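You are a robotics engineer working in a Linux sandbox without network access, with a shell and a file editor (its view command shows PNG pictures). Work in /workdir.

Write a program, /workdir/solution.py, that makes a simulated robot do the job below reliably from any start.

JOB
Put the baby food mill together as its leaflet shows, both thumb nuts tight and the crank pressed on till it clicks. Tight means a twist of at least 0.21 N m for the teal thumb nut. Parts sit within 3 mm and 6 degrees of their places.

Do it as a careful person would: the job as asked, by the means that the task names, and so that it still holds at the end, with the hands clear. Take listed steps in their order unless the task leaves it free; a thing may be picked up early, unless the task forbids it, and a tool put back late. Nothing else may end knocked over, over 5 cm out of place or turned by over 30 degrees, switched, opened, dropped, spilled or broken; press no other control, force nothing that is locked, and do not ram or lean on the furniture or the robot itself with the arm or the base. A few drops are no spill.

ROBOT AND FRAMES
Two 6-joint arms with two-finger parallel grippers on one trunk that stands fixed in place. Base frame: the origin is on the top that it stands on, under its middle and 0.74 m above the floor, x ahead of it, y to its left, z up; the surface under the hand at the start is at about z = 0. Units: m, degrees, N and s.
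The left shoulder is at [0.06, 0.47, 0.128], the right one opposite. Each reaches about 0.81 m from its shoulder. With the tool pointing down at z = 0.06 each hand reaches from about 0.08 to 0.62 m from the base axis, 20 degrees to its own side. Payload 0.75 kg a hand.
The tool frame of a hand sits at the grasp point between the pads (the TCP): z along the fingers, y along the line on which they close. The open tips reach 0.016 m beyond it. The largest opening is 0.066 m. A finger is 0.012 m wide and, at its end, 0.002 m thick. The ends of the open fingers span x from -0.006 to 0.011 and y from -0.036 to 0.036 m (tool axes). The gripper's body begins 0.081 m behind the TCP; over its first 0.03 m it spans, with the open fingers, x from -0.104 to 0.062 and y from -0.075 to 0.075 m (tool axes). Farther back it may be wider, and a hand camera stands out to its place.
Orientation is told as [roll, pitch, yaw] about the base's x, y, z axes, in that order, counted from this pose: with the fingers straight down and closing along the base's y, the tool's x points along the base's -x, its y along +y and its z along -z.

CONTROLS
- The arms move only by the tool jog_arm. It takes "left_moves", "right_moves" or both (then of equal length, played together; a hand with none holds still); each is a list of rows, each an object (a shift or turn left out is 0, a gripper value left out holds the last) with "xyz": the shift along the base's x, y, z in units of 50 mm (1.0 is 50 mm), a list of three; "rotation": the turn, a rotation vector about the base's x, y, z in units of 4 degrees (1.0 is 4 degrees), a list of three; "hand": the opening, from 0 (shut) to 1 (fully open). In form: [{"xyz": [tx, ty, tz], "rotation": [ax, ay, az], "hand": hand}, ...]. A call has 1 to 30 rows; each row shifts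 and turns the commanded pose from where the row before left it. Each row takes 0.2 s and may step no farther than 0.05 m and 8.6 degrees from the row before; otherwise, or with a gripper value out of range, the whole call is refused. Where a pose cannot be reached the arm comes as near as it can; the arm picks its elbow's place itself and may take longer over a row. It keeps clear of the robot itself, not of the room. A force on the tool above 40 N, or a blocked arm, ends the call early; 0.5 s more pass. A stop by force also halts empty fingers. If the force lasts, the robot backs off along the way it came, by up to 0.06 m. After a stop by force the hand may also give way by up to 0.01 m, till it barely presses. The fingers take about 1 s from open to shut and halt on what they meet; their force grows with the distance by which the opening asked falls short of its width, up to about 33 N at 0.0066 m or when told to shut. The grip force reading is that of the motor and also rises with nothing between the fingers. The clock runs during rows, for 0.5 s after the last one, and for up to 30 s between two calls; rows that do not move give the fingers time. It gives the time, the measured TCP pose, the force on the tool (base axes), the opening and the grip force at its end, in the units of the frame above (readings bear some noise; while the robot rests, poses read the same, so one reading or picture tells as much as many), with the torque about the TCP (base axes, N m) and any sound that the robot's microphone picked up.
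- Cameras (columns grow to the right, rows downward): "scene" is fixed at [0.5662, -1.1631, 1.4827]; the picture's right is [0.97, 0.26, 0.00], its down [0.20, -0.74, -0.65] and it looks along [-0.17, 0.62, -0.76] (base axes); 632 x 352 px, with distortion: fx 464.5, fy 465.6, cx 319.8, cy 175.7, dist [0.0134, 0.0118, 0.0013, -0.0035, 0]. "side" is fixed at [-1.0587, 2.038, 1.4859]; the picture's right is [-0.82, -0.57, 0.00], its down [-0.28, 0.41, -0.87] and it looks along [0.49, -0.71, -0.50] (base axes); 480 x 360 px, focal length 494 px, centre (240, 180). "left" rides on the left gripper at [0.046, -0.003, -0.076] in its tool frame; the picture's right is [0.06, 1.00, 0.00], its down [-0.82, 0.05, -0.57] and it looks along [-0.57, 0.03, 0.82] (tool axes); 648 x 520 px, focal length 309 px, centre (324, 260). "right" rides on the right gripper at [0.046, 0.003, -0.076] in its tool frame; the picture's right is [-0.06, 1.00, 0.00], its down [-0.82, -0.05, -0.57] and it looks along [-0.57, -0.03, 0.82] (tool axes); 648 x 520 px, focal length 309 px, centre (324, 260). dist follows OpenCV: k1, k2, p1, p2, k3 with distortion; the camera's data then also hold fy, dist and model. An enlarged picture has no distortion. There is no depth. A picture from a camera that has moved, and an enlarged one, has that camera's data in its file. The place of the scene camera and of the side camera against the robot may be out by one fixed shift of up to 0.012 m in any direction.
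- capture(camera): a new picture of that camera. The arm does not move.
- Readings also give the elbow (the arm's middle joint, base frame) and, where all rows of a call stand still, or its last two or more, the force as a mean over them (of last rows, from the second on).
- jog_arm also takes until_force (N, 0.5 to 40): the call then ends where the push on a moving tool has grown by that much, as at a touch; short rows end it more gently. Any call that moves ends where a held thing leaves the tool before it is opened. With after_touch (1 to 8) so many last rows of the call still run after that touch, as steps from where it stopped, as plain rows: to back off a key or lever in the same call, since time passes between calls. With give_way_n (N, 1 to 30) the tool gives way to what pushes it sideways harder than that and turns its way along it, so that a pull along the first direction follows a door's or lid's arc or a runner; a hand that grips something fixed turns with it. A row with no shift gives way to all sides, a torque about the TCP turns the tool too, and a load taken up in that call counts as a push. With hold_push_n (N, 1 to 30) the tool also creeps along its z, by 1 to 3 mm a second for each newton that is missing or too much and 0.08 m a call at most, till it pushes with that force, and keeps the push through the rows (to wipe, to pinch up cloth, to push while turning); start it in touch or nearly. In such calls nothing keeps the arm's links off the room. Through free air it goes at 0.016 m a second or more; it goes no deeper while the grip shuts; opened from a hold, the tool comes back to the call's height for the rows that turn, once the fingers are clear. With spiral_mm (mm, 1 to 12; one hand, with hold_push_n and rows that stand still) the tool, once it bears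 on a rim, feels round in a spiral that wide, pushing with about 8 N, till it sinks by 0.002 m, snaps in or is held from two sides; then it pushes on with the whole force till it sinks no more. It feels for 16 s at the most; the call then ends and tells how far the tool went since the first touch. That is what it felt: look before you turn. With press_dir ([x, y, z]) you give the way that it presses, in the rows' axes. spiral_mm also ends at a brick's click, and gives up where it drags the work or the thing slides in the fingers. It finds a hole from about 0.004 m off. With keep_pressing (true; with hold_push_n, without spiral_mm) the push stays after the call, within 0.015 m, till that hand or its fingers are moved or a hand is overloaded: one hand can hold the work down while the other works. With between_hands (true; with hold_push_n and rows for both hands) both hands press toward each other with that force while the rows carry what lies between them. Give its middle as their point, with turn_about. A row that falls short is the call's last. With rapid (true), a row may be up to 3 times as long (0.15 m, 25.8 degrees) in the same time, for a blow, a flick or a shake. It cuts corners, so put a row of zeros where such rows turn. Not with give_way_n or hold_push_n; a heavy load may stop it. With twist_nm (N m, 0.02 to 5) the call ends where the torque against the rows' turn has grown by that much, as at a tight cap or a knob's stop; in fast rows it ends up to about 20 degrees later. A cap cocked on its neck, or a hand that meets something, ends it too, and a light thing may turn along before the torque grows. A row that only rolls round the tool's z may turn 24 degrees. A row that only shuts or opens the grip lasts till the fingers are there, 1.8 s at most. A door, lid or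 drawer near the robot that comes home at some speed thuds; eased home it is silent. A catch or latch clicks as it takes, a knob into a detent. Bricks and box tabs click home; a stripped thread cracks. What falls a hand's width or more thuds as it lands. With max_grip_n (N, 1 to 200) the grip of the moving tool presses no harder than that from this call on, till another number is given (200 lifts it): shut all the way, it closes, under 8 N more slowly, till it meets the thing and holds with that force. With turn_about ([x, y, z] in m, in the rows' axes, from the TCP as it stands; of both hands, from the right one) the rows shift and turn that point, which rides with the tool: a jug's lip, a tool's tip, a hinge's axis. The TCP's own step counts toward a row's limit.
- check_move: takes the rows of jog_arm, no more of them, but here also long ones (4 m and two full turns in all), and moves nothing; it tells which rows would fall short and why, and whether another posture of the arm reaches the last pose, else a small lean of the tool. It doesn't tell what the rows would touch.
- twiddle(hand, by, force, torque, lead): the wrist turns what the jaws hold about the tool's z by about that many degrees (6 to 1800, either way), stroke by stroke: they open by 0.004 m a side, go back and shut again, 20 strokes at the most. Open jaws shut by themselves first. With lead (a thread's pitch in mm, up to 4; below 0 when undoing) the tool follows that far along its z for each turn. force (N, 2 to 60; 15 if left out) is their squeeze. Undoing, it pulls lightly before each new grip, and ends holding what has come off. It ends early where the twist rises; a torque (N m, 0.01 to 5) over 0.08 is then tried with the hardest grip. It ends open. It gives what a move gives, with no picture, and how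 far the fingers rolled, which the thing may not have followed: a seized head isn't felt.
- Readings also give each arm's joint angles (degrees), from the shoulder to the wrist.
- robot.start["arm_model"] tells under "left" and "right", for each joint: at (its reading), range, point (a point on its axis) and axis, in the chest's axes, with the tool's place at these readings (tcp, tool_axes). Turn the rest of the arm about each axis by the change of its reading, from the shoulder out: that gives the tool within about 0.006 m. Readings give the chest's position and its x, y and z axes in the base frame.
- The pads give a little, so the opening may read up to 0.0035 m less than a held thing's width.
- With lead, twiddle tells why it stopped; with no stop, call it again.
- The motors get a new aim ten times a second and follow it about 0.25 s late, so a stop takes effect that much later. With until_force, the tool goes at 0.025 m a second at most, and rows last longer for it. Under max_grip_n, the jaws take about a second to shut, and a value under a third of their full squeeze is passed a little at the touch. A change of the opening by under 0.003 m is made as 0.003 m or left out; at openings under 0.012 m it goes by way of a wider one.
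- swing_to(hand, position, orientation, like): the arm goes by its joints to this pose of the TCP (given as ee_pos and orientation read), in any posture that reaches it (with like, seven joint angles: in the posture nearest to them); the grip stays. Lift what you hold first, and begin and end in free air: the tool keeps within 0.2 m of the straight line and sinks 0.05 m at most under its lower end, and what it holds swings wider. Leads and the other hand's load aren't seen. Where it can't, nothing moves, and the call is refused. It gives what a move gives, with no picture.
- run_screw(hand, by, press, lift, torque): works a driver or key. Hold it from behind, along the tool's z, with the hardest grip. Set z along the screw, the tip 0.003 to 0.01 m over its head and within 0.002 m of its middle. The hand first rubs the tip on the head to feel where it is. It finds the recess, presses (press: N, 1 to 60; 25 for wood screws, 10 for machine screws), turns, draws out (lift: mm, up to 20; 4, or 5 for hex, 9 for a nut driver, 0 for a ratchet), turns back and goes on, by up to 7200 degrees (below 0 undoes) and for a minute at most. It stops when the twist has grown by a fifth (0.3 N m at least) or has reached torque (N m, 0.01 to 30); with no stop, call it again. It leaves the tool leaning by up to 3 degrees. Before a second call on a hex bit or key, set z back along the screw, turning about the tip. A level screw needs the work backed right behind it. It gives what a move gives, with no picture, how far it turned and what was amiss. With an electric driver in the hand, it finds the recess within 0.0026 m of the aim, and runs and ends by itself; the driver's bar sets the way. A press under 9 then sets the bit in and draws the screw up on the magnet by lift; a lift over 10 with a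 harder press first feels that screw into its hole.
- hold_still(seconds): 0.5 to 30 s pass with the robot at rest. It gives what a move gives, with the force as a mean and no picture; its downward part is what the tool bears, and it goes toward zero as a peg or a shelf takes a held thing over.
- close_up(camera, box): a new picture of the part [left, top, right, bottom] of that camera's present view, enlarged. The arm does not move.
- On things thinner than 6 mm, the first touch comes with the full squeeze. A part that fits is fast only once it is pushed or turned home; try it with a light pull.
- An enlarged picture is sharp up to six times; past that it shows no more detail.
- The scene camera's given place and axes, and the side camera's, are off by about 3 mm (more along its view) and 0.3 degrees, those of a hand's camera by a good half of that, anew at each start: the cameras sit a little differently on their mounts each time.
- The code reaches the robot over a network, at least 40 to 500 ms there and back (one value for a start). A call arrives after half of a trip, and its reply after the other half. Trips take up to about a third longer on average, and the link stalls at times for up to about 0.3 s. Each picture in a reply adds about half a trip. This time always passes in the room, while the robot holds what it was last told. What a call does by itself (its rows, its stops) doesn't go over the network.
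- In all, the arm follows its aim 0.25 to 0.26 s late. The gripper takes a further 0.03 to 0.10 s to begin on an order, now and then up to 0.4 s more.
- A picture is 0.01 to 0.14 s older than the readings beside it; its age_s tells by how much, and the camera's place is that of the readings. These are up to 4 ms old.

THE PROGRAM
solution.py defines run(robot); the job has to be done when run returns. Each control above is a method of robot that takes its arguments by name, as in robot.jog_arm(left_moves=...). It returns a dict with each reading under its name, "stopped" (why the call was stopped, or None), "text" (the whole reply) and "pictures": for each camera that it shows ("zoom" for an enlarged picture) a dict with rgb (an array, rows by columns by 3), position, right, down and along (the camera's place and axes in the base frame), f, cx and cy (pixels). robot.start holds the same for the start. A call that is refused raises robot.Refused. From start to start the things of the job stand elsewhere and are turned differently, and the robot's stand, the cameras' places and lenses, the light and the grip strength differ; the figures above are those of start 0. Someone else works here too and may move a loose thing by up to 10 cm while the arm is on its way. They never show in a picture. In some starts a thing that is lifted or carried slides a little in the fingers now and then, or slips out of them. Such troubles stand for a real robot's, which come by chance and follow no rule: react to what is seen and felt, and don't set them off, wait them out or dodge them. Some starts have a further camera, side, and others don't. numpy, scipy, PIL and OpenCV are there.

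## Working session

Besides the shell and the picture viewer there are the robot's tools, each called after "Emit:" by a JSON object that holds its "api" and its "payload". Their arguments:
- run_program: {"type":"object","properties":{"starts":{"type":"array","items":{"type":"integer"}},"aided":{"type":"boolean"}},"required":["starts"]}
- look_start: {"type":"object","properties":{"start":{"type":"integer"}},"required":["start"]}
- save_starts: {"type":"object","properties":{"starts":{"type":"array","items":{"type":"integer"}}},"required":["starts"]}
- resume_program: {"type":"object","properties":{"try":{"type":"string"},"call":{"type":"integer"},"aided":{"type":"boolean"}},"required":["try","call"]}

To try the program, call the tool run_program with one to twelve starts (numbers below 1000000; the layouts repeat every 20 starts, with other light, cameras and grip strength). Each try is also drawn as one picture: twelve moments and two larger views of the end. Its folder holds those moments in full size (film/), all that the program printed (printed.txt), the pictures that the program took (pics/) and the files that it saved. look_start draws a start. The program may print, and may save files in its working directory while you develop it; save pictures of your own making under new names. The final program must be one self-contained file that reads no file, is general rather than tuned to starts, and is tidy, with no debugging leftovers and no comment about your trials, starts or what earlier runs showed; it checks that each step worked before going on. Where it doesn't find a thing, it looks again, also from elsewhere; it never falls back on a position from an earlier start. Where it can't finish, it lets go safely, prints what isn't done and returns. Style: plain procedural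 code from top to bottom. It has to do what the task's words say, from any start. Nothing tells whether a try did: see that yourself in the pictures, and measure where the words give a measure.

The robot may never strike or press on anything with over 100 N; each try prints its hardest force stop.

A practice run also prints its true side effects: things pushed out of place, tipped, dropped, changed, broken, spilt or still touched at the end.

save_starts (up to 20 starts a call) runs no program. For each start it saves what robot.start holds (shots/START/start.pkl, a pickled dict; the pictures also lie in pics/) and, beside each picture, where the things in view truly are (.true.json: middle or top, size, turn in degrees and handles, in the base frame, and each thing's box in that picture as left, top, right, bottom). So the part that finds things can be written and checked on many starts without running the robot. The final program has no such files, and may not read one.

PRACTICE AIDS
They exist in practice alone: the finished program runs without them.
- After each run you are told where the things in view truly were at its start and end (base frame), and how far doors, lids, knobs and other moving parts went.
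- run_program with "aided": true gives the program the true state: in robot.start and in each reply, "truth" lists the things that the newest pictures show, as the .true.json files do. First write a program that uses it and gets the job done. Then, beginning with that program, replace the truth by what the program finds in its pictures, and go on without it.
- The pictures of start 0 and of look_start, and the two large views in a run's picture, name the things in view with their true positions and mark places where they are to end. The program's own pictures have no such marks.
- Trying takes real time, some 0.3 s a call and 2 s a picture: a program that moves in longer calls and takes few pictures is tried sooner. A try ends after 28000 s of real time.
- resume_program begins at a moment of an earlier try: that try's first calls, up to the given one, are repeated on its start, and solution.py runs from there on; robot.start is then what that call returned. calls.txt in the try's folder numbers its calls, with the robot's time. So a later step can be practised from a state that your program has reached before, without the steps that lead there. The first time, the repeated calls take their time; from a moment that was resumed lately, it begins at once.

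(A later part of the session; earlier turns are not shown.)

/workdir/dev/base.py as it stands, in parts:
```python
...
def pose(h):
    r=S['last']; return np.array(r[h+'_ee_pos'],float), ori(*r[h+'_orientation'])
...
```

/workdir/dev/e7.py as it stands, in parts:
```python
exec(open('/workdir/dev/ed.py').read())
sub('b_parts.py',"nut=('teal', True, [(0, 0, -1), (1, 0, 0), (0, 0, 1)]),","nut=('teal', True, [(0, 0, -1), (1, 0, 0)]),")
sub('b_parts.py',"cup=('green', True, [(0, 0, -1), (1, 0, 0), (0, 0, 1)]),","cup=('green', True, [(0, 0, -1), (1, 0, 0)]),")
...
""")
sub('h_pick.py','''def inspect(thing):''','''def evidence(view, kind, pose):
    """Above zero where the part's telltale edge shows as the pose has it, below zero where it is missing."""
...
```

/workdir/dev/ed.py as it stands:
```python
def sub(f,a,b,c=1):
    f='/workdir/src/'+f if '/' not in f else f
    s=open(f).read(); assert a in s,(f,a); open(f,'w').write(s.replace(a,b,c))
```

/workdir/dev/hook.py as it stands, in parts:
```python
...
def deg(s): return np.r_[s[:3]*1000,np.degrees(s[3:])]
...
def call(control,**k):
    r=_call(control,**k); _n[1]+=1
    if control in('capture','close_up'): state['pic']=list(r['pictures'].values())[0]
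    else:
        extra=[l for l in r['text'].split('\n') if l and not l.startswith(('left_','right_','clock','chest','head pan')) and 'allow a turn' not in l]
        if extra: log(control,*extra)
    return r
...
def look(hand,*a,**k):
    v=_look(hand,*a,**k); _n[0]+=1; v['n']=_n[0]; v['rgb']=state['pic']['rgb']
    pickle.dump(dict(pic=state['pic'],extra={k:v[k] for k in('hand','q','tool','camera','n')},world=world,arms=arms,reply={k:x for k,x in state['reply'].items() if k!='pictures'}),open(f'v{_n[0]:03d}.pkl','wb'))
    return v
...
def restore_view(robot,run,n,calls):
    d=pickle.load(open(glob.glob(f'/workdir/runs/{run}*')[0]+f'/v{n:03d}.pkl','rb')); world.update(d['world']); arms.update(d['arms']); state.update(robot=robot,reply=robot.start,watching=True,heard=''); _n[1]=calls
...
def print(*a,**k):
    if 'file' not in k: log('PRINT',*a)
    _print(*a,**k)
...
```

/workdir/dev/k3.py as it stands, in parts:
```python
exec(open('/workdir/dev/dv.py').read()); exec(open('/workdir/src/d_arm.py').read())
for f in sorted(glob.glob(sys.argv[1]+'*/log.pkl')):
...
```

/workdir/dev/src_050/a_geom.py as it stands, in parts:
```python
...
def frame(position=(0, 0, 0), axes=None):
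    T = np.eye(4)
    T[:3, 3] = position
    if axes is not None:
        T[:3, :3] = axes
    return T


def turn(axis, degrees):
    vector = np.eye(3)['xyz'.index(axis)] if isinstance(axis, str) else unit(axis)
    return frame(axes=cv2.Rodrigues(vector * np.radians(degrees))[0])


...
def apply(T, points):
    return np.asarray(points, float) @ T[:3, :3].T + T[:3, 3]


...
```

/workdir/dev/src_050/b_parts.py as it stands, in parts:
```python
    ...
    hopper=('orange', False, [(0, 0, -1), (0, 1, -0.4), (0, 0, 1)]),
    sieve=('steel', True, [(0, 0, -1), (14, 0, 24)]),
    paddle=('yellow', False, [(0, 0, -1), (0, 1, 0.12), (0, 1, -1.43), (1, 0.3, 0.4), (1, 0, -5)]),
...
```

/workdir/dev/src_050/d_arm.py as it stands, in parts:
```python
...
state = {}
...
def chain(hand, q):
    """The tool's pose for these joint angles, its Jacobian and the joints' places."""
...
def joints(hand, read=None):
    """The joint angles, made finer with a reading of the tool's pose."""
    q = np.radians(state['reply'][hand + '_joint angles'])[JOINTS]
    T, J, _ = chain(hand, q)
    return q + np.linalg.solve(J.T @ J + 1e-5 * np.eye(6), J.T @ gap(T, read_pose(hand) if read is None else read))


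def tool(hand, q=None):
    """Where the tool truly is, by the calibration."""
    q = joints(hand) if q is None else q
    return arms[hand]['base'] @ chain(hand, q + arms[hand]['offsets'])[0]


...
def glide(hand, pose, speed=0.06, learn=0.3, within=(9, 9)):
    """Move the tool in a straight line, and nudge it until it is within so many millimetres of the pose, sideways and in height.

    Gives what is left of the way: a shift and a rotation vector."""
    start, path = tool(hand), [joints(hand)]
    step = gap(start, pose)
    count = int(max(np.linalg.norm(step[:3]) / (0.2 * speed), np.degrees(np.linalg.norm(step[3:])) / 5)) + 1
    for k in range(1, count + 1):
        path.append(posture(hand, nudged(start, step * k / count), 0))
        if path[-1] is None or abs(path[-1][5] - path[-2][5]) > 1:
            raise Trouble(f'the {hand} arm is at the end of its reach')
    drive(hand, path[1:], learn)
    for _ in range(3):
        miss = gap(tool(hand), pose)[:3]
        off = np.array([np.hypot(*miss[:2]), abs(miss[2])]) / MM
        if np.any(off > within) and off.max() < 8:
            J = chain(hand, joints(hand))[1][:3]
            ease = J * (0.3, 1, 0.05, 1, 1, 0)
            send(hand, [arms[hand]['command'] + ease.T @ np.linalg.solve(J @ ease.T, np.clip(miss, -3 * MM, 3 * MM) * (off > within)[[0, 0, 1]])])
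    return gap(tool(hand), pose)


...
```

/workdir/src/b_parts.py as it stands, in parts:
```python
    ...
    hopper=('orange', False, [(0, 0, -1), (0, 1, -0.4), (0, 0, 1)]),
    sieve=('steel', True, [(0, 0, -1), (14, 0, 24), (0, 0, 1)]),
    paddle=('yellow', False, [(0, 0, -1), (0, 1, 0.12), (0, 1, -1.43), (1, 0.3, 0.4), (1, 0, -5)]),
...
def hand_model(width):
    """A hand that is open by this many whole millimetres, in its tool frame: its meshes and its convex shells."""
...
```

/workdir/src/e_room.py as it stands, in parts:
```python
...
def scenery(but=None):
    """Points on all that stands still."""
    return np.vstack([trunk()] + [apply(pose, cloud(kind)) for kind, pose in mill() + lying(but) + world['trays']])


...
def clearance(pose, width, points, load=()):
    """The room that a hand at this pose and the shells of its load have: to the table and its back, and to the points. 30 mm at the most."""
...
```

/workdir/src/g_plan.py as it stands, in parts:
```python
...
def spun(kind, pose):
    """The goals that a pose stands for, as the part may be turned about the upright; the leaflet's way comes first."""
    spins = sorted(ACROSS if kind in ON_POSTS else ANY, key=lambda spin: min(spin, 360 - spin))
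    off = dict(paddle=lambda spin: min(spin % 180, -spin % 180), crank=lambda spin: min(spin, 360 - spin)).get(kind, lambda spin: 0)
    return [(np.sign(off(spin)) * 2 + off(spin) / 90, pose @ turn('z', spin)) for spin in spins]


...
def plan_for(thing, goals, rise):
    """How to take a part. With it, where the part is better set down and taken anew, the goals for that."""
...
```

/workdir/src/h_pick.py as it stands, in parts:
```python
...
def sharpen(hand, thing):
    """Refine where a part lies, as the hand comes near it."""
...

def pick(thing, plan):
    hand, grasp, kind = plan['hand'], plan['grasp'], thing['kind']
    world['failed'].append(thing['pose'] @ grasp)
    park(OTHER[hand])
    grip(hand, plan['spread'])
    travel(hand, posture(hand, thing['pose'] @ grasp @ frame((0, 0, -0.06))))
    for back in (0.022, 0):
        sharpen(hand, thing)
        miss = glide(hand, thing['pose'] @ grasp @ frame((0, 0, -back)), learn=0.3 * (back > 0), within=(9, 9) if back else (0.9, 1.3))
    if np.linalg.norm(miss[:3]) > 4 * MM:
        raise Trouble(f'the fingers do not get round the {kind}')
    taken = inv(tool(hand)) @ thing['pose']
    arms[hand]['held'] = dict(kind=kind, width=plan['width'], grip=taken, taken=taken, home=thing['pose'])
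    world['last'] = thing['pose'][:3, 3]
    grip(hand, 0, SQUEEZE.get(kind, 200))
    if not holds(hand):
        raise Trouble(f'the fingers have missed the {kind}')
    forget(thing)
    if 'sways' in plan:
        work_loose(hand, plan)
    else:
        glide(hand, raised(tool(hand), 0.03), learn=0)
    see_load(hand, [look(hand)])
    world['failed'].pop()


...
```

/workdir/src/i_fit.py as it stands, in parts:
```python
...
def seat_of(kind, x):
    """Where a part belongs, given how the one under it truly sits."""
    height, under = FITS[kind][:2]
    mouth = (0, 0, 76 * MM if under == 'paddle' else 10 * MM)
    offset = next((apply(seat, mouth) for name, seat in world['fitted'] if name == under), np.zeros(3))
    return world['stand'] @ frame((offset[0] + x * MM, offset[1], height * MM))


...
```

Emit:
{"api": "run_program", "payload": {"starts": [100,101,102,103,104,105,106,107,108,109]}}

```text
start 100: the program ran to its end; ended at 1068 s after 605 calls; force stops 0; side effects: none; picture: runs/061_start100/film.png
truly, at the start (base frame, m): food mill stand middle [0.295, 0.07, 0.077], turned -90.0 degrees; green catch cup middle [0.27, 0.27, 0.028], turned -90.0 degrees; orange mill hopper middle [0.385, 0.325, 0.033], turned -90.0 degrees; sieve disc middle [0.342, -0.337, 0.009], turned 27.0 degrees; yellow mill paddle middle [0.407, -0.293, 0.042], turned -91.0 degrees; green spacer sleeve middle [0.343, -0.248, 0.016], turned 99.0 degrees; cream mill bridge middle [0.26, -0.185, 0.01], turned -90.0 degrees; teal thumb nut middle [0.33, -0.185, 0.012], turned -90.0 degrees; teal thumb nut middle [0.08, -0.212, 0.008], turned -130.0 degrees; red mill crank middle [0.227, 0.437, 0.017], turned 125.0 degrees; paddle tray middle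 [0.335, -0.185, 0.01], turned -90.0 degrees; hopper tray middle [0.335, 0.325, 0.01], turned -90.0 degrees; food mill leaflet middle [0.599, 0.223, 0.133], turned -88.0 degrees
truly, at the end (base frame, m): food mill stand middle [0.293, 0.069, 0.077], turned -91.0 degrees; green catch cup middle [0.293, 0.067, 0.042], turned -91.0 degrees; orange mill hopper middle [0.293, 0.069, 0.1], turned -91.0 degrees; sieve disc middle [0.292, 0.069, 0.087], turned 73.0 degrees; yellow mill paddle middle [0.293, 0.069, 0.121], turned -91.0 degrees; green spacer sleeve middle [0.293, 0.069, 0.115], turned 128.0 degrees; cream mill bridge middle [0.293, 0.069, 0.135], turned -91.0 degrees; teal thumb nut middle [0.292, -0.003, 0.149], turned -163.0 degrees; teal thumb nut middle [0.294, 0.141, 0.149], turned 174.0 degrees; red mill crank middle [0.304, 0.058, 0.167], turned -44.0 degrees; hopper tray middle [0.335, 0.325, 0.01], turned -90.0 degrees; paddle tray middle [0.335, -0.185, 0.01], turned -90.0 degrees; food mill leaflet middle [0.599, 0.223, 0.133], turned -88.0 degrees
Trying again: the bridge is not where it was.
Trying again: the crank does not sit in the fingers as it should.
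The mill is put together.

start 101: the program ran to its end; ended at 1146 s after 650 calls; force stops 0; side effects: none; picture: runs/061_start101/film.png
truly, at the start (base frame, m): food mill stand middle [0.295, 0.02, 0.077], turned -90.0 degrees; green catch cup middle [0.277, 0.432, 0.024], turned -123.0 degrees; orange mill hopper middle [0.385, 0.275, 0.033], turned -90.0 degrees; sieve disc middle [0.367, -0.259, 0.013], turned -88.0 degrees; yellow mill paddle middle [0.413, -0.385, 0.038], turned -96.0 degrees; green spacer sleeve middle [0.396, -0.325, 0.016], turned -18.0 degrees; cream mill bridge middle [0.26, -0.235, 0.01], turned -90.0 degrees; teal thumb nut middle [0.106, -0.264, 0.008], turned 98.0 degrees; teal thumb nut middle [0.321, -0.37, 0.008], turned 167.0 degrees; red mill crank middle [0.22, 0.31, 0.017], turned -161.0 degrees; paddle tray middle [0.335, -0.235, 0.01], turned -90.0 degrees; food mill leaflet middle [0.588, 0.139, 0.133], turned -88.0 degrees; hopper tray middle [0.335, 0.275, 0.01], turned -90.0 degrees
truly, at the end (base frame, m): food mill stand middle [0.294, 0.019, 0.077], turned -90.0 degrees; green catch cup middle [0.295, 0.018, 0.042], turned 174.0 degrees; orange mill hopper middle [0.294, 0.02, 0.1], turned -90.0 degrees; sieve disc middle [0.295, 0.019, 0.087], turned -83.0 degrees; yellow mill paddle middle [0.295, 0.02, 0.121], turned -91.0 degrees; green spacer sleeve middle [0.295, 0.02, 0.115], turned -17.0 degrees; cream mill bridge middle [0.295, 0.019, 0.135], turned -90.0 degrees; teal thumb nut middle [0.294, -0.053, 0.149], turned 57.0 degrees; teal thumb nut middle [0.294, 0.091, 0.149], turned 154.0 degrees; red mill crank middle [0.31, 0.024, 0.167], turned 15.0 degrees; hopper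 tray middle [0.335, 0.275, 0.01], turned -90.0 degrees; paddle tray middle [0.334, -0.235, 0.01], turned -90.0 degrees; food mill leaflet middle [0.588, 0.139, 0.133], turned -88.0 degrees
Trying again: the sleeve is not where it was.
The mill is put together.

start 102: the program ran to its end; ended at 1482 s after 635 calls; force stops 0; side effects: none; picture: runs/061_start102/film.png
truly, at the start (base frame, m): food mill stand middle [0.245, 0.02, 0.077], turned -90.0 degrees; green catch cup middle [0.22, 0.22, 0.028], turned -90.0 degrees; orange mill hopper middle [0.367, 0.338, 0.033], turned -85.0 degrees; sieve disc middle [0.358, -0.204, 0.013], turned 136.0 degrees; yellow mill paddle middle [0.434, -0.373, 0.038], turned -102.0 degrees; green spacer sleeve middle [0.311, -0.348, 0.017], turned 45.0 degrees; cream mill bridge middle [0.21, -0.235, 0.01], turned -90.0 degrees; teal thumb nut middle [0.073, -0.293, 0.008], turned 34.0 degrees; teal thumb nut middle [0.261, -0.315, 0.012], turned 169.0 degrees; red mill crank middle [0.21, 0.38, 0.017], turned 91.0 degrees; paddle tray middle [0.285, -0.235, 0.01], turned -90.0 degrees; food mill leaflet middle [0.547, 0.174, 0.133], turned -89.0 degrees; hopper tray middle [0.285, 0.275, 0.01], turned -90.0 degrees
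truly, at the end (base frame, m): food mill stand middle [0.242, 0.016, 0.077], turned -91.0 degrees; green catch cup middle [0.241, 0.017, 0.042], turned -91.0 degrees; orange mill hopper middle [0.242, 0.016, 0.1], turned -91.0 degrees; sieve disc middle [0.242, 0.015, 0.087], turned -173.0 degrees; yellow mill paddle middle [0.242, 0.015, 0.121], turned -89.0 degrees; green spacer sleeve middle [0.242, 0.015, 0.115], turned 108.0 degrees; cream mill bridge middle [0.242, 0.016, 0.135], turned -91.0 degrees; teal thumb nut middle [0.243, 0.088, 0.149], turned -6.0 degrees; teal thumb nut middle [0.24, -0.056, 0.149], turned -144.0 degrees; red mill crank middle [0.253, 0.026, 0.167], turned 47.0 degrees; hopper tray middle [0.285, 0.275, 0.01], turned -90.0 degrees; paddle tray middle [0.285, -0.237, 0.01], turned -90.0 degrees; food mill leaflet middle [0.547, 0.174, 0.133], turned -89.0 degrees
Trying again: the hopper has left the fingers.
Trying again: no hand finds a way to take the sieve.
Trying again: no hand finds a way to take the sieve.
The mill is put together.

start 103: the program ran to its end; ended at 1103 s after 630 calls; force stops 0; side effects: none; picture: runs/061_start103/film.png
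truly, at the start (base frame, m): food mill stand middle [0.295, 0.07, 0.077], turned -90.0 degrees; green catch cup middle [0.27, 0.27, 0.028], turned -90.0 degrees; orange mill hopper middle [0.385, 0.325, 0.033], turned -90.0 degrees; sieve disc middle [0.405, -0.13, 0.013], turned -90.0 degrees; yellow mill paddle middle [0.47, -0.299, 0.038], turned 45.0 degrees; green spacer sleeve middle [0.223, -0.13, 0.016], turned -89.0 degrees; cream mill bridge middle [0.311, -0.261, 0.01], turned -18.0 degrees; teal thumb nut middle [0.301, -0.188, 0.012], turned -113.0 degrees; teal thumb nut middle [0.302, -0.358, 0.008], turned 135.0 degrees; red mill crank middle [0.253, 0.365, 0.014], turned 88.0 degrees; food mill leaflet middle [0.599, 0.181, 0.133], turned -93.0 degrees; paddle tray middle [0.335, -0.185, 0.01], turned -90.0 degrees; hopper tray middle [0.335, 0.325, 0.01], turned -90.0 degrees
truly, at the end (base frame, m): food mill stand middle [0.295, 0.072, 0.077], turned -91.0 degrees; green catch cup middle [0.294, 0.072, 0.042], turned -95.0 degrees; orange mill hopper middle [0.294, 0.072, 0.1], turned -90.0 degrees; sieve disc middle [0.294, 0.072, 0.087], turned -99.0 degrees; yellow mill paddle middle [0.294, 0.072, 0.121], turned 99.0 degrees; green spacer sleeve middle [0.294, 0.072, 0.115], turned 167.0 degrees; cream mill bridge middle [0.295, 0.072, 0.135], turned 89.0 degrees; teal thumb nut middle [0.294, 0.0, 0.149], turned -155.0 degrees; teal thumb nut middle [0.295, 0.144, 0.149], turned 137.0 degrees; red mill crank middle [0.306, 0.061, 0.167], turned -42.0 degrees; hopper tray middle [0.335, 0.325, 0.01], turned -90.0 degrees; paddle tray middle [0.335, -0.186, 0.01], turned -90.0 degrees; food mill leaflet middle [0.599, 0.181, 0.133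], turned -93.0 degrees
Trying again: the hopper is not where it was.
Trying again: no hand finds a way to take the sieve.
The mill is put together.

start 104: the program ran to its end; ended at 1054 s after 594 calls; force stops 0; side effects: none; picture: runs/061_start104/film.png
truly, at the start (base frame, m): food mill stand middle [0.295, 0.07, 0.077], turned -90.0 degrees; green catch cup middle [0.277, 0.479, 0.024], turned -114.0 degrees; orange mill hopper middle [0.385, 0.325, 0.033], turned -90.0 degrees; sieve disc middle [0.405, -0.13, 0.013], turned -90.0 degrees; yellow mill paddle middle [0.462, -0.348, 0.038], turned -69.0 degrees; green spacer sleeve middle [0.372, -0.243, 0.016], turned -74.0 degrees; cream mill bridge middle [0.26, -0.185, 0.01], turned -90.0 degrees; teal thumb nut middle [0.33, -0.185, 0.012], turned -90.0 degrees; teal thumb nut middle [0.302, -0.33, 0.008], turned 118.0 degrees; red mill crank middle [0.23, 0.371, 0.014], turned -72.0 degrees; paddle tray middle [0.335, -0.185, 0.01], turned -90.0 degrees; food mill leaflet middle [0.608, 0.195, 0.133], turned -91.0 degrees; hopper tray middle [0.335, 0.325, 0.01], turned -90.0 degrees
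truly, at the end (base frame, m): food mill stand middle [0.291, 0.07, 0.077], turned -92.0 degrees; green catch cup middle [0.292, 0.071, 0.042], turned -164.0 degrees; orange mill hopper middle [0.29, 0.071, 0.1], turned -92.0 degrees; sieve disc middle [0.291, 0.071, 0.087], turned -100.0 degrees; yellow mill paddle middle [0.291, 0.071, 0.121], turned -93.0 degrees; green spacer sleeve middle [0.291, 0.072, 0.115], turned -49.0 degrees; cream mill bridge middle [0.29, 0.071, 0.135], turned -92.0 degrees; teal thumb nut middle [0.288, -0.001, 0.149], turned -168.0 degrees; teal thumb nut middle [0.293, 0.142, 0.149], turned 136.0 degrees; red mill crank middle [0.302, 0.06, 0.167], turned -45.0 degrees; hopper tray middle [0.335, 0.325, 0.01], turned -90.0 degrees; paddle tray middle [0.335, -0.185, 0.01], turned -90.0 degrees; food mill leaflet middle [0.608, 0.195, 0.133], turned -91.0 degrees
Trying again: the hopper is not where it was.
The mill is put together.

start 105: the program ran to its end; ended at 998 s after 590 calls; force stops 0; side effects: none; picture: runs/061_start105/film.png
truly, at the start (base frame, m): food mill stand middle [0.295, 0.02, 0.077], turned -90.0 degrees; green catch cup middle [0.27, 0.22, 0.028], turned -90.0 degrees; orange mill hopper middle [0.385, 0.275, 0.033], turned -90.0 degrees; sieve disc middle [0.405, -0.195, 0.013], turned -90.0 degrees; yellow mill paddle middle [0.454, -0.33, 0.042], turned 79.0 degrees; green spacer sleeve middle [0.307, -0.212, 0.016], turned -160.0 degrees; cream mill bridge middle [0.26, -0.251, 0.01], turned -90.0 degrees; teal thumb nut middle [0.33, -0.25, 0.012], turned -90.0 degrees; teal thumb nut middle [0.326, -0.334, 0.012], turned -75.0 degrees; red mill crank middle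 [0.291, 0.325, 0.014], turned 137.0 degrees; paddle tray middle [0.335, -0.251, 0.01], turned -90.0 degrees; food mill leaflet middle [0.587, 0.136, 0.133], turned -92.0 degrees; hopper tray middle [0.335, 0.275, 0.01], turned -90.0 degrees
truly, at the end (base frame, m): food mill stand middle [0.296, 0.02, 0.077], turned -91.0 degrees; green catch cup middle [0.297, 0.018, 0.042], turned -91.0 degrees; orange mill hopper middle [0.296, 0.019, 0.1], turned -91.0 degrees; sieve disc middle [0.297, 0.018, 0.087], turned -36.0 degrees; yellow mill paddle middle [0.297, 0.019, 0.121], turned 89.0 degrees; green spacer sleeve middle [0.297, 0.019, 0.115], turned -132.0 degrees; cream mill bridge middle [0.296, 0.019, 0.135], turned -91.0 degrees; teal thumb nut middle [0.295, -0.052, 0.149], turned -135.0 degrees; teal thumb nut middle [0.297, 0.092, 0.149], turned -59.0 degrees; red mill crank middle [0.312, 0.023, 0.167], turned 15.0 degrees; hopper tray middle [0.335, 0.275, 0.01], turned -90.0 degrees; paddle tray middle [0.338, -0.248, 0.01], turned -89.0 degrees; food mill leaflet middle [0.587, 0.136, 0.133], turned -92.0 degrees
The mill is put together.

start 106: the program ran to its end; ended at 896 s after 578 calls; force stops 1, the hardest at 42 N; side effects: none; picture: runs/061_start106/film.png
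truly, at the start (base frame, m): food mill stand middle [0.295, 0.07, 0.077], turned -90.0 degrees; green catch cup middle [0.27, 0.27, 0.028], turned -90.0 degrees; orange mill hopper middle [0.385, 0.325, 0.033], turned -90.0 degrees; sieve disc middle [0.421, -0.125, 0.013], turned 30.0 degrees; yellow mill paddle middle [0.428, -0.293, 0.042], turned -126.0 degrees; green spacer sleeve middle [0.33, -0.125, 0.016], turned -90.0 degrees; cream mill bridge middle [0.26, -0.185, 0.01], turned -90.0 degrees; teal thumb nut middle [0.33, -0.185, 0.012], turned -90.0 degrees; teal thumb nut middle [0.33, -0.245, 0.012], turned -90.0 degrees; red mill crank middle [0.216, 0.479, 0.01], turned 4.0 degrees; paddle tray middle [0.335, -0.185, 0.01], turned -90.0 degrees; food mill leaflet middle [0.588, 0.181, 0.133], turned -91.0 degrees; hopper tray middle [0.335, 0.325, 0.01], turned -90.0 degrees
truly, at the end (base frame, m): food mill stand middle [0.296, 0.068, 0.077], turned -91.0 degrees; green catch cup middle [0.296, 0.069, 0.042], turned -91.0 degrees; orange mill hopper middle [0.296, 0.068, 0.1], turned -91.0 degrees; sieve disc middle [0.295, 0.068, 0.087], turned 49.0 degrees; yellow mill paddle middle [0.296, 0.068, 0.121], turned -91.0 degrees; green spacer sleeve middle [0.296, 0.067, 0.115], turned -76.0 degrees; cream mill bridge middle [0.296, 0.068, 0.135], turned -91.0 degrees; teal thumb nut middle [0.295, -0.004, 0.149], turned -107.0 degrees; teal thumb nut middle [0.297, 0.14, 0.149], turned -46.0 degrees; red mill crank middle [0.31, 0.06, 0.167], turned -29.0 degrees; hopper tray middle [0.335, 0.325, 0.01], turned -90.0 degrees; paddle tray middle [0.335, -0.185, 0.01], turned -90.0 degrees; food mill leaflet middle [0.588, 0.181, 0.133],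 turned -91.0 degrees
Trying again: the fingers do not get round the crank.
The mill is put together.

start 107: the program ran to its end; ended at 1082 s after 578 calls; force stops 0; side effects: none; picture: runs/061_start107/film.png
truly, at the start (base frame, m): food mill stand middle [0.245, 0.02, 0.077], turned -90.0 degrees; green catch cup middle [0.22, 0.22, 0.028], turned -90.0 degrees; orange mill hopper middle [0.335, 0.275, 0.033], turned -90.0 degrees; sieve disc middle [0.355, -0.18, 0.013], turned -90.0 degrees; yellow mill paddle middle [0.382, -0.314, 0.042], turned -119.0 degrees; green spacer sleeve middle [0.317, -0.289, 0.016], turned 135.0 degrees; cream mill bridge middle [0.21, -0.235, 0.01], turned -90.0 degrees; teal thumb nut middle [0.28, -0.235, 0.012], turned -90.0 degrees; teal thumb nut middle [0.262, -0.315, 0.012], turned -44.0 degrees; red mill crank middle [0.18, 0.348, 0.014], turned -87.0 degrees; paddle tray middle [0.285, -0.235, 0.01], turned -90.0 degrees; food mill leaflet middle [0.543, 0.17, 0.133], turned -87.0 degrees; hopper tray middle [0.285, 0.275, 0.01], turned -90.0 degrees
truly, at the end (base frame, m): food mill stand middle [0.244, 0.021, 0.077], turned -90.0 degrees; green catch cup middle [0.244, 0.021, 0.042], turned -90.0 degrees; orange mill hopper middle [0.244, 0.021, 0.1], turned -90.0 degrees; sieve disc middle [0.245, 0.02, 0.087], turned -100.0 degrees; yellow mill paddle middle [0.245, 0.021, 0.121], turned -95.0 degrees; green spacer sleeve middle [0.245, 0.021, 0.115], turned 166.0 degrees; cream mill bridge middle [0.244, 0.021, 0.135], turned -90.0 degrees; teal thumb nut middle [0.244, -0.051, 0.149], turned -78.0 degrees; teal thumb nut middle [0.243, 0.093, 0.149], turned -6.0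 degrees; red mill crank middle [0.259, 0.014, 0.167], turned -26.0 degrees; hopper tray middle [0.285, 0.275, 0.01], turned -90.0 degrees; paddle tray middle [0.285, -0.235, 0.01], turned -90.0 degrees; food mill leaflet middle [0.543, 0.17, 0.133], turned -87.0 degrees
The mill is put together.

start 108: the program ran to its end; ended at 911 s after 606 calls; force stops 0; side effects: none; picture: runs/061_start108/film.png
truly, at the start (base frame, m): food mill stand middle [0.295, 0.07, 0.077], turned -90.0 degrees; green catch cup middle [0.27, 0.27, 0.028], turned -90.0 degrees; orange mill hopper middle [0.385, 0.325, 0.033], turned -90.0 degrees; sieve disc middle [0.388, -0.128, 0.013], turned -171.0 degrees; yellow mill paddle middle [0.435, -0.216, 0.042], turned 125.0 degrees; green spacer sleeve middle [0.391, -0.328, 0.012], turned -159.0 degrees; cream mill bridge middle [0.26, -0.185, 0.01], turned -90.0 degrees; teal thumb nut middle [0.237, -0.331, 0.008], turned -180.0 degrees; teal thumb nut middle [0.128, -0.195, 0.008], turned 37.0 degrees; red mill crank middle [0.221, 0.449, 0.015], turned -42.0 degrees; paddle tray middle [0.335, -0.185, 0.01], turned -90.0 degrees; food mill leaflet middle [0.59, 0.243, 0.133], turned -94.0 degrees; hopper tray middle [0.335, 0.325, 0.01], turned -90.0 degrees
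truly, at the end (base frame, m): food mill stand middle [0.292, 0.068, 0.077], turned -92.0 degrees; green catch cup middle [0.294, 0.066, 0.042], turned -92.0 degrees; orange mill hopper middle [0.292, 0.068, 0.1], turned -92.0 degrees; sieve disc middle [0.293, 0.068, 0.087], turned -174.0 degrees; yellow mill paddle middle [0.294, 0.068, 0.121], turned 87.0 degrees; green spacer sleeve middle [0.294, 0.067, 0.115], turned -130.0 degrees; cream mill bridge middle [0.293, 0.068, 0.135], turned -92.0 degrees; teal thumb nut middle [0.295, 0.14, 0.149], turned -142.0 degrees; teal thumb nut middle [0.29, -0.004, 0.149], turned -45.0 degrees; red mill crank middle [0.309, 0.064, 0.167], turned -14.0 degrees; hopper tray middle [0.335, 0.325, 0.01], turned -90.0 degrees; paddle tray middle [0.335, -0.185, 0.01], turned -90.0 degrees; food mill leaflet middle [0.59, 0.243, 0.133], turned -94.0 degrees
Trying again: the cup is not where it was.
The mill is put together.

start 109: the program ran to its end; ended at 1179 s after 638 calls; force stops 0; side effects: none; picture: runs/061_start109/film.png
truly, at the start (base frame, m): food mill stand middle [0.295, 0.07, 0.077], turned -90.0 degrees; green catch cup middle [0.27, 0.27, 0.028], turned -90.0 degrees; orange mill hopper middle [0.385, 0.325, 0.033], turned -90.0 degrees; sieve disc middle [0.405, -0.13, 0.013], turned -90.0 degrees; yellow mill paddle middle [0.407, -0.321, 0.009], turned 80.0 degrees; green spacer sleeve middle [0.433, -0.274, 0.016], turned -55.0 degrees; cream mill bridge middle [0.26, -0.185, 0.01], turned -90.0 degrees; teal thumb nut middle [0.33, -0.185, 0.012], turned -90.0 degrees; teal thumb nut middle [0.301, -0.339, 0.008], turned -59.0 degrees; red mill crank middle [0.279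, 0.444, 0.016], turned -107.0 degrees; paddle tray middle [0.335, -0.185, 0.01], turned -90.0 degrees; food mill leaflet middle [0.577, 0.18, 0.133], turned -90.0 degrees; hopper tray middle [0.335, 0.325, 0.01], turned -90.0 degrees
truly, at the end (base frame, m): food mill stand middle [0.294, 0.073, 0.077], turned -91.0 degrees; green catch cup middle [0.295, 0.072, 0.042], turned -89.0 degrees; orange mill hopper middle [0.294, 0.073, 0.1], turned -91.0 degrees; sieve disc middle [0.294, 0.072, 0.087], turned -97.0 degrees; yellow mill paddle middle [0.294, 0.072, 0.121], turned 133.0 degrees; green spacer sleeve middle [0.294, 0.072, 0.115], turned 97.0 degrees; cream mill bridge middle [0.294, 0.073, 0.135], turned -91.0 degrees; teal thumb nut middle [0.293, 0.001, 0.149], turned 8.0 degrees; teal thumb nut middle [0.296, 0.145, 0.149], turned -7.0 degrees; red mill crank middle [0.309, 0.078, 0.167], turned 22.0 degrees; hopper tray middle [0.335, 0.325, 0.01], turned -90.0 degrees; paddle tray middle [0.335, -0.185, 0.01], turned -90.0 degrees; food mill leaflet middle [0.577, 0.18, 0.133], turned -90.0 degrees
Trying again: the right hand was stopped on its way.
The mill is put together.
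```

```bash
cd /workdir; for s in 102 103; do echo == $s; awk '/MARK sieve/{a=1} /MARK paddle/{a=0} a' runs/061_start$s/log.txt | grep -E "inspect|plan_for|PRINT|stopped" | sed 's/  */ /g' | cut -c1-140 | awk '!/inspect/||NR<3||NR%4==1' | uniq -f3 | head -24; done; echo == 109; grep -B3 -A3 "stopped on its way" runs/061_start109/log.txt | cut -c1-170 | head -8; echo == 106;  grep -B8 -A6 "passed its limit" runs/061_start106/log.txt | sed 's/  */ /g'| cut -c1-170; grep "plan_for crank" runs/061_start106/log.txt
```

```text
== 102
[c141 v56 t40] inspect sieve True 0.85 [ 362. -203. -2.] up [ 0.04 -0.04 -1. ]
[c141 v56 t150] plan_for sieve direct None
[c145 v58 t259] inspect sieve True 0.85 [ 362. -203. -2.] up [ 0.04 -0.03 -1. ]
[c145 v58 t357] plan_for sieve direct None
[c147 v59 t454] PRINT Trying again: no hand finds a way to take the sieve.
[c149 v60 t554] plan_for sieve direct None
[c155 v63 t851] PRINT Trying again: no hand finds a way to take the sieve.
[c157 v64 t855] plan_for sieve direct ('right', 2.9, 'w', 14, 34, 'tilt', 8, [0.4, 0.2, 8.5])
== 103
[c133 v55 t38] inspect sieve True 0.85 [ 405. -129. -2.] up [ 0.04 -0.03 -1. ]
[c133 v55 t123] plan_for sieve direct None
[c137 v57 t209] inspect sieve True 0.84 [ 405. -128. -2.] up [ 0.04 -0.03 -1. ]
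[c137 v57 t289] plan_for sieve direct None
[c139 v58 t363] PRINT Trying again: no hand finds a way to take the sieve.
[c141 v59 t367] plan_for sieve direct ('right', 7.7, 'w', 14, 34, 'tilt', 16, [0.2, 0.4, 10.6])
== 109
[c420 v134 t108] glide r [ 1.9  1.3  1.3  0.1 -0.5  0. ] F [-1. -1. -3.]
[c421 v135 t108] load 0.92 slid [-0.4 -0.3 -0.   0.   0.   0. ] at [411.2   4.8  29.3  -0.6  -0.5  85.1]
[c422 v135 t108] jog_arm stopped in row 21 (right hand): the held thing left the tool; the commanded pose is now the measured one
[c423 v135 t108] !! travel the right hand was stopped on its way
[c423 v135 t108] PRINT Trying again: the right hand was stopped on its way.
[c424 v135 t108] grip r 46 -> 46.0 0.1
[c425 v135 t108] glide r [ 0.4  0.2  3.9  0.5 -0.1  0. ] F [-0.  0. -2.]
[c430 v137 t109] inspect nut True 0.73 [160. -15.   8.] up [-0.   -0.01  1.  ]
== 106
[c513 v161 t109] glide l [ 0.1 -1.2 1.8 -0.1 -0.1 0.1] F [ 0. -1. -0.]
[c513 v161 t109] MARK crank
[c516 v162 t111] inspect crank True 0.69 [224. 478. 9.] up [-0.12 0.99 0.05]
[c516 v162 t126] plan_for crank direct ('left', 10.8, 'w', 16, 36, 'tilt', 45, [36.1, -1.1, 33.9])
[c517 v162 t126] grip l 36 -> 35.9 0.0
[c519 v163 t126] sharpen 0.98 [223.5 480.7 9.8] [-0.14 0.99 -0.04]
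[c520 v163 t126] glide l [-0.9 0.7 -1.7 0.2 0.1 -0. ] F [-1. 1. 1.]
[c521 v164 t126] sharpen 0.96 [223.5 481.1 9.5] [-0.15 0.99 -0.05]
[c525 v164 t126] jog_arm stops so far: 1, the hardest at 42 N stopped in row 1 (left hand): the force on the tool passed its limit at 42 N (the readings are from after th
[c525 v164 t126] glide l [-2.3 2.4 -2.4 0.6 -0.3 0.5] F [1. 1. 5.]
[c525 v164 t126] !! pick the fingers do not get round the crank
[c525 v164 t126] PRINT Trying again: the fingers do not get round the crank.
[c526 v164 t127] jog_arm stops so far: 1, the hardest at 42 N
[c527 v165 t129] inspect crank True 0.83 [223. 480. 11.] up [-0.12 0.99 -0.02]
[c527 v165 t152] plan_for crank direct ('left', 12.8, 'w', 16, 36, 'tilt', 45, [36.1, -1.1, 33.9])
[c516 v162 t126] plan_for crank direct ('left', 10.8, 'w', 16, 36, 'tilt', 45, [36.1, -1.1, 33.9])
[c527 v165 t152] plan_for crank direct ('left', 12.8, 'w', 16, 36, 'tilt', 45, [36.1, -1.1, 33.9])
```

```bash
cd /workdir; python - <<'E'
exec(open('/workdir/dev/ed.py').read())
sub('b_parts.py',"sieve=('steel', True, [(0, 0, -1), (14, 0, 24), (0, 0, 1)]),","sieve=('steel', True, [(0, 0, -1), (14, 0, 24)]),")
E
cat > solution.py <<'E'
exec(open('/workdir/dev/hook.py').read())
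def run(robot):
    restore_view(robot,'061_start106',164,521); h='left'
    th=[t for t in world['loose'] if t['kind']=='crank'][0]; world['failed'].pop()
    plan,_=plan_for(th,spun('crank',seat_of('crank',0)),32*MM); sharpen(h,th); pose=th['pose']@plan['grasp']
    print(np.degrees(joints(h)).round(),clearance(pose,36,scenery(th))*1000,(apply(pose,hand_model(36)['blades']['points'])[:,2].min()*1000).round(1),pose[:3,:3].round(2).tolist())
    global send
    _s=send
    def send(h,p,**k):
        r=_s(h,p,**k); print(deg(gap(tool(h),pose)).round(1),np.round(state['reply']['left_wrist_force']),np.round(state['reply']['left_wrist_torque'],2),(apply(tool(h),hand_model(36)['blades']['points'])[:,2].min()*1000).round(1)); look(h); call('capture',camera='scene'); return r
    glide(h,pose,learn=0,within=(9,9))
    J = chain(h, joints(h))[1][:3]; ease = J * (0.3, 1, 0.05, 1, 1, 0); miss=gap(tool(h),pose)[:3]
    send(h, [arms[h]['command'] + ease.T @ np.linalg.solve(J @ ease.T, np.clip(miss, -3 * MM, 3 * MM))])
E
```

```text
(no output)
```

Emit:
{"api": "resume_program", "payload": {"try": "061_start106", "call": 521}}

```text
start 106: the program ran to its end; ended at 828 s after 7 calls; force stops 0; side effects: mill crank is still touched; picture: runs/062_start106/film.png
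truly, at the start (base frame, m): food mill stand middle [0.295, 0.07, 0.077], turned -90.0 degrees; green catch cup middle [0.27, 0.27, 0.028], turned -90.0 degrees; orange mill hopper middle [0.385, 0.325, 0.033], turned -90.0 degrees; sieve disc middle [0.421, -0.125, 0.013], turned 30.0 degrees; yellow mill paddle middle [0.428, -0.293, 0.042], turned -126.0 degrees; green spacer sleeve middle [0.33, -0.125, 0.016], turned -90.0 degrees; cream mill bridge middle [0.26, -0.185, 0.01], turned -90.0 degrees; teal thumb nut middle [0.33, -0.185, 0.012], turned -90.0 degrees; teal thumb nut middle [0.33, -0.245, 0.012], turned -90.0 degrees; red mill crank middle [0.216, 0.479, 0.01], turned 4.0 degrees; paddle tray middle [0.335, -0.185, 0.01], turned -90.0 degrees; food mill leaflet middle [0.588, 0.181, 0.133], turned -91.0 degrees; hopper tray middle [0.335, 0.325, 0.01], turned -90.0 degrees
truly, at the end (base frame, m): food mill stand middle [0.296, 0.068, 0.077], turned -91.0 degrees; green catch cup middle [0.296, 0.069, 0.042], turned -91.0 degrees; orange mill hopper middle [0.296, 0.068, 0.1], turned -91.0 degrees; sieve disc middle [0.295, 0.068, 0.087], turned 49.0 degrees; yellow mill paddle middle [0.295, 0.068, 0.121], turned -91.0 degrees; green spacer sleeve middle [0.296, 0.068, 0.115], turned -76.0 degrees; cream mill bridge middle [0.296, 0.068, 0.135], turned -91.0 degrees; teal thumb nut middle [0.295, -0.004, 0.149], turned -107.0 degrees; teal thumb nut middle [0.297, 0.14, 0.149], turned -46.0 degrees; red mill crank middle [0.203, 0.475, 0.01], turned 15.0 degrees; hopper tray middle [0.335, 0.325, 0.01], turned -90.0 degrees; paddle tray middle [0.335, -0.185, 0.01], turned -90.0 degrees
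[ 42.   9. 138. -34.  76. -21.] [ 9.82 14.57] 3.9 [[-0.96, -0.08, -0.27], [-0.09, 1.0, 0.02], [0.27, 0.05, -0.96]]
[-0.5  0.   0.7 -0.2  0.   0.1] [ 0. -0.  1.] [ 0.01  0.1  -0.01] 3.1
[-0.4  0.   0.7 -0.2  0.   0.1] [ 2. -0. -1.] [-0.04 -0.06  0.02] 3.1
```

```bash
cd /workdir; python - <<'E'
s=open('/workdir/solution.py').read()
s=s.replace("restore_view(robot,'061_start106',164,521); h='left'","restore_view(robot,'061_start106',163,521); h='left'")
s=s.replace("world['failed'].pop()\n    plan,_=plan_for(th,spun('crank',seat_of('crank',0)),32*MM); sharpen","g=inv(th['pose'])@world['failed'].pop(); plan=dict(grasp=g)\n    restore_view(robot,'061_start106',164,521); th=[t for t in world['loose'] if t['kind']=='crank'][0]; sharpen")
s=s.replace("learn=0,within=(9,9))","learn=0,within=(2.5,3.5))")
open('/workdir/solution.py','w').write(s)
E
```

```text
(no output)
```

Emit:
{"api": "resume_program", "payload": {"try": "061_start106", "call": 521}}

```text
start 106: the program ran to its end; ended at 799 s after 16 calls; force stops 1, the hardest at 42 N; side effects: mill tray a is still touched; picture: runs/063_start106/film.png
truly, at the start (base frame, m): food mill stand middle [0.295, 0.07, 0.077], turned -90.0 degrees; green catch cup middle [0.27, 0.27, 0.028], turned -90.0 degrees; orange mill hopper middle [0.385, 0.325, 0.033], turned -90.0 degrees; sieve disc middle [0.421, -0.125, 0.013], turned 30.0 degrees; yellow mill paddle middle [0.428, -0.293, 0.042], turned -126.0 degrees; green spacer sleeve middle [0.33, -0.125, 0.016], turned -90.0 degrees; cream mill bridge middle [0.26, -0.185, 0.01], turned -90.0 degrees; teal thumb nut middle [0.33, -0.185, 0.012], turned -90.0 degrees; teal thumb nut middle [0.33, -0.245, 0.012], turned -90.0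 degrees; red mill crank middle [0.216, 0.479, 0.01], turned 4.0 degrees; paddle tray middle [0.335, -0.185, 0.01], turned -90.0 degrees; food mill leaflet middle [0.588, 0.181, 0.133], turned -91.0 degrees; hopper tray middle [0.335, 0.325, 0.01], turned -90.0 degrees
truly, at the end (base frame, m): food mill stand middle [0.296, 0.068, 0.077], turned -91.0 degrees; green catch cup middle [0.296, 0.069, 0.042], turned -91.0 degrees; orange mill hopper middle [0.296, 0.068, 0.1], turned -91.0 degrees; sieve disc middle [0.295, 0.068, 0.087], turned 49.0 degrees; yellow mill paddle middle [0.295, 0.068, 0.121], turned -91.0 degrees; green spacer sleeve middle [0.296, 0.068, 0.115], turned -76.0 degrees; cream mill bridge middle [0.296, 0.068, 0.135], turned -91.0 degrees; teal thumb nut middle [0.295, -0.004, 0.149], turned -107.0 degrees; teal thumb nut middle [0.297, 0.14, 0.149], turned -46.0 degrees; red mill crank middle [0.216, 0.479, 0.01], turned 4.0 degrees; hopper tray middle [0.335, 0.326, 0.01], turned -90.0 degrees; paddle tray middle [0.335, -0.185, 0.01], turned -90.0 degrees; food mill leaflet middle [0.588, 0.181, 0.133], turned -91.0 degrees
[ 42.   9. 138. -34.  76. -21.] [-12.73   2.29] 0.8 [[-0.04, 1.0, -0.08], [0.67, 0.09, 0.74], [0.74, -0.03, -0.67]]
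[-2.4  2.5 -2.3  0.8  0.1  0.7] [-2.  1. 14.] [-2.19 -0.26 -0.29] 3.0
[-2.4  2.5 -2.4  0.8  0.1  0.6] [-1. -3. 14.] [-1.97 -0.29 -0.21] 3.1
[-1.6  1.5 -3.7  0.2  0.   0.3] [-1. -4. 19.] [-2.7  -0.43 -0.29] 4.5
[-1.6  1.4 -3.8  0.2  0.   0.3] [-3. -1. 29.] [-3.93 -0.54 -0.39] 4.6
[-1.6  1.4 -3.5  0.2 -0.2  0.3] [-1.  1.  5.] [-0.89 -0.14 -0.08] 4.3
```

```bash
cd /workdir; python - <<'E'
exec(open('/workdir/dev/ed.py').read())
sub('h_pick.py','''def pick(thing, plan):''','''def eased(pose, width, points):
    """A grasping pose, swung about the pads where that keeps the hand clear."""
    pads = pose @ frame((PAD * MM, 0, (TIP - 4) * MM))
    poses = {swing: pads @ turn('y', swing) @ inv(pads) @ pose for swing in range(-10, 11, 2)}
    return poses[max(poses, key=lambda swing: min(*clearance(poses[swing], width, points), 4 * MM) - abs(swing) * 0.4 * MM)]


def pick(thing, plan):''')
sub('h_pick.py','''        miss = glide(hand, thing['pose'] @ grasp @ frame((0, 0, -back)), learn=0.3 * (back > 0), within=(9, 9) if back else (0.9, 1.3))
''','''        aim = eased(thing['pose'] @ grasp, plan['spread'], scenery(thing))
        miss = glide(hand, aim @ frame((0, 0, -back)), learn=0.3 * (back > 0), within=(9, 9) if back else (0.9, 1.3))
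''')
sub('d_arm.py','''        if np.any(off > within) and off.max() < 8:''','''        if np.any(off > within) and off.max() < 8 and np.linalg.norm(state['reply'][hand + '_wrist_force']) < 18:''')
E
grep -h "glide" runs/061*/log.txt | sed 's/.*F \[//; s/\]//' | awk '{f=sqrt($1*$1+$2*$2+$3*$3); h[int(f/4)*4]++} END{for(k in h) printf "%s:%s ",k,h[k]}'; echo; for s in 100 101 103 104 108; do grep -B4 "PRINT Trying again" runs/061_start$s/log.txt | grep -v "sieve\|PRINT\|!!" | sed 's/  */ /g' | cut -c1-130; grep -A12 "PRINT Trying again" runs/061_start$s/log.txt | grep inspect | grep -v sieve| sed 's/  */ /g' | cut -c1-130; echo; done
```

```text
0:1045 4:127 8:13 12:4 16:1 
[c243 v95 t66] grip r 36 -> 35.8 0.0
[c245 v96 t66] sharpen 0.97 [ 263.7 -188.8 9.7] [0. 0.01 1. ]
[c246 v96 t66] glide r [ 2. 0.6 -1.6 -0.3 -0. -0.3] F [-1. -1. -0.]
--
[c552 v167 t98] grip l 0 -> 14.4 32.7
[c553 v167 t98] glide l [ 2.5 0.4 1.2 -0. -0.6 -0. ] F [-0. -1. -2.]
[c554 v168 t98] load 0.89 slid [-0.5 -0.5 -0.1 0.7 0.2 0.1] at [-340.4 -79.7 44.6 35. -109.9 -103.1]
[c250 v98 t68] inspect bridge True 0.96 [ 292. -198. 10.] up [-0. -0.01 1. ]
[c565 v171 t104] inspect crank True 0.86 [101. 143. 8.] up [-0.11 0.99 0.02]

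[c232 v92 t150] grip r 38 -> 37.400000000000006 0.1
[c234 v93 t150] sharpen 1.0 [ 387.4 -326.1 17.1] [ 0. -0. 1.]
[c235 v93 t150] glide r [ 0.3 -0.7 -1.2 -0.1 0.2 -0.2] F [-1. 1. 0.]
[c239 v96 t152] inspect sleeve False 0.96 [ 387. -326. 17.] up [ 0. -0. 1.]
[c241 v97 t152] inspect sleeve True 0.96 [ 306. -268. 17.] up [ 0. -0. 1.]

[c91 v39 t32] inspect hopper True 0.97 [381. 326. 34.] up [ 0. -0.01 1. ]
[c91 v39 t32] plan_for hopper direct ('left', 0.3, 'w', 21, 41, 'tilt', 0, [72.0, 0.0, 42.0])
[c92 v39 t32] grip l 41 -> 41.2 0.0
--
[c96 v41 t34] inspect hopper True 0.91 [331. 350. 34.] up [-0. 0.01 1. ]

[c81 v35 t32] inspect hopper True 0.98 [395. 320. 34.] up [ 0. -0.01 1. ]
[c81 v35 t32] plan_for hopper direct ('left', 0.3, 'w', 21, 41, 'tilt', 0, [72.0, 0.0, 42.0])
[c82 v35 t32] grip l 41 -> 41.0 0.1
[c86 v37 t33] inspect hopper True 0.98 [336. 290. 34.] up [-0. -0.01 1. ]

[c50 v21 t25] grip l 66 -> 66.0 0.0
[c52 v22 t25] sharpen 1.0 [276.5 268.6 28.8] [ 0. -0. 1.]
[c53 v22 t25] glide l [-0.9 -0. -0.5 0.2 0.1 0.1] F [ 0. -1. -0.]
[c56 v24 t26] inspect cup True 0.99 [272. 324. 28.] up [0.01 0.01 1. ]
```

Emit:
{"api": "run_program", "payload": {"starts": []}}

```text
refused: 1 to 12 whole numbers below 1000000
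```

```bash
cd /workdir; cp dev/stub.py solution.py; cat solution.py
```

```text
exec(open('/workdir/dev/hook.py').read())
```

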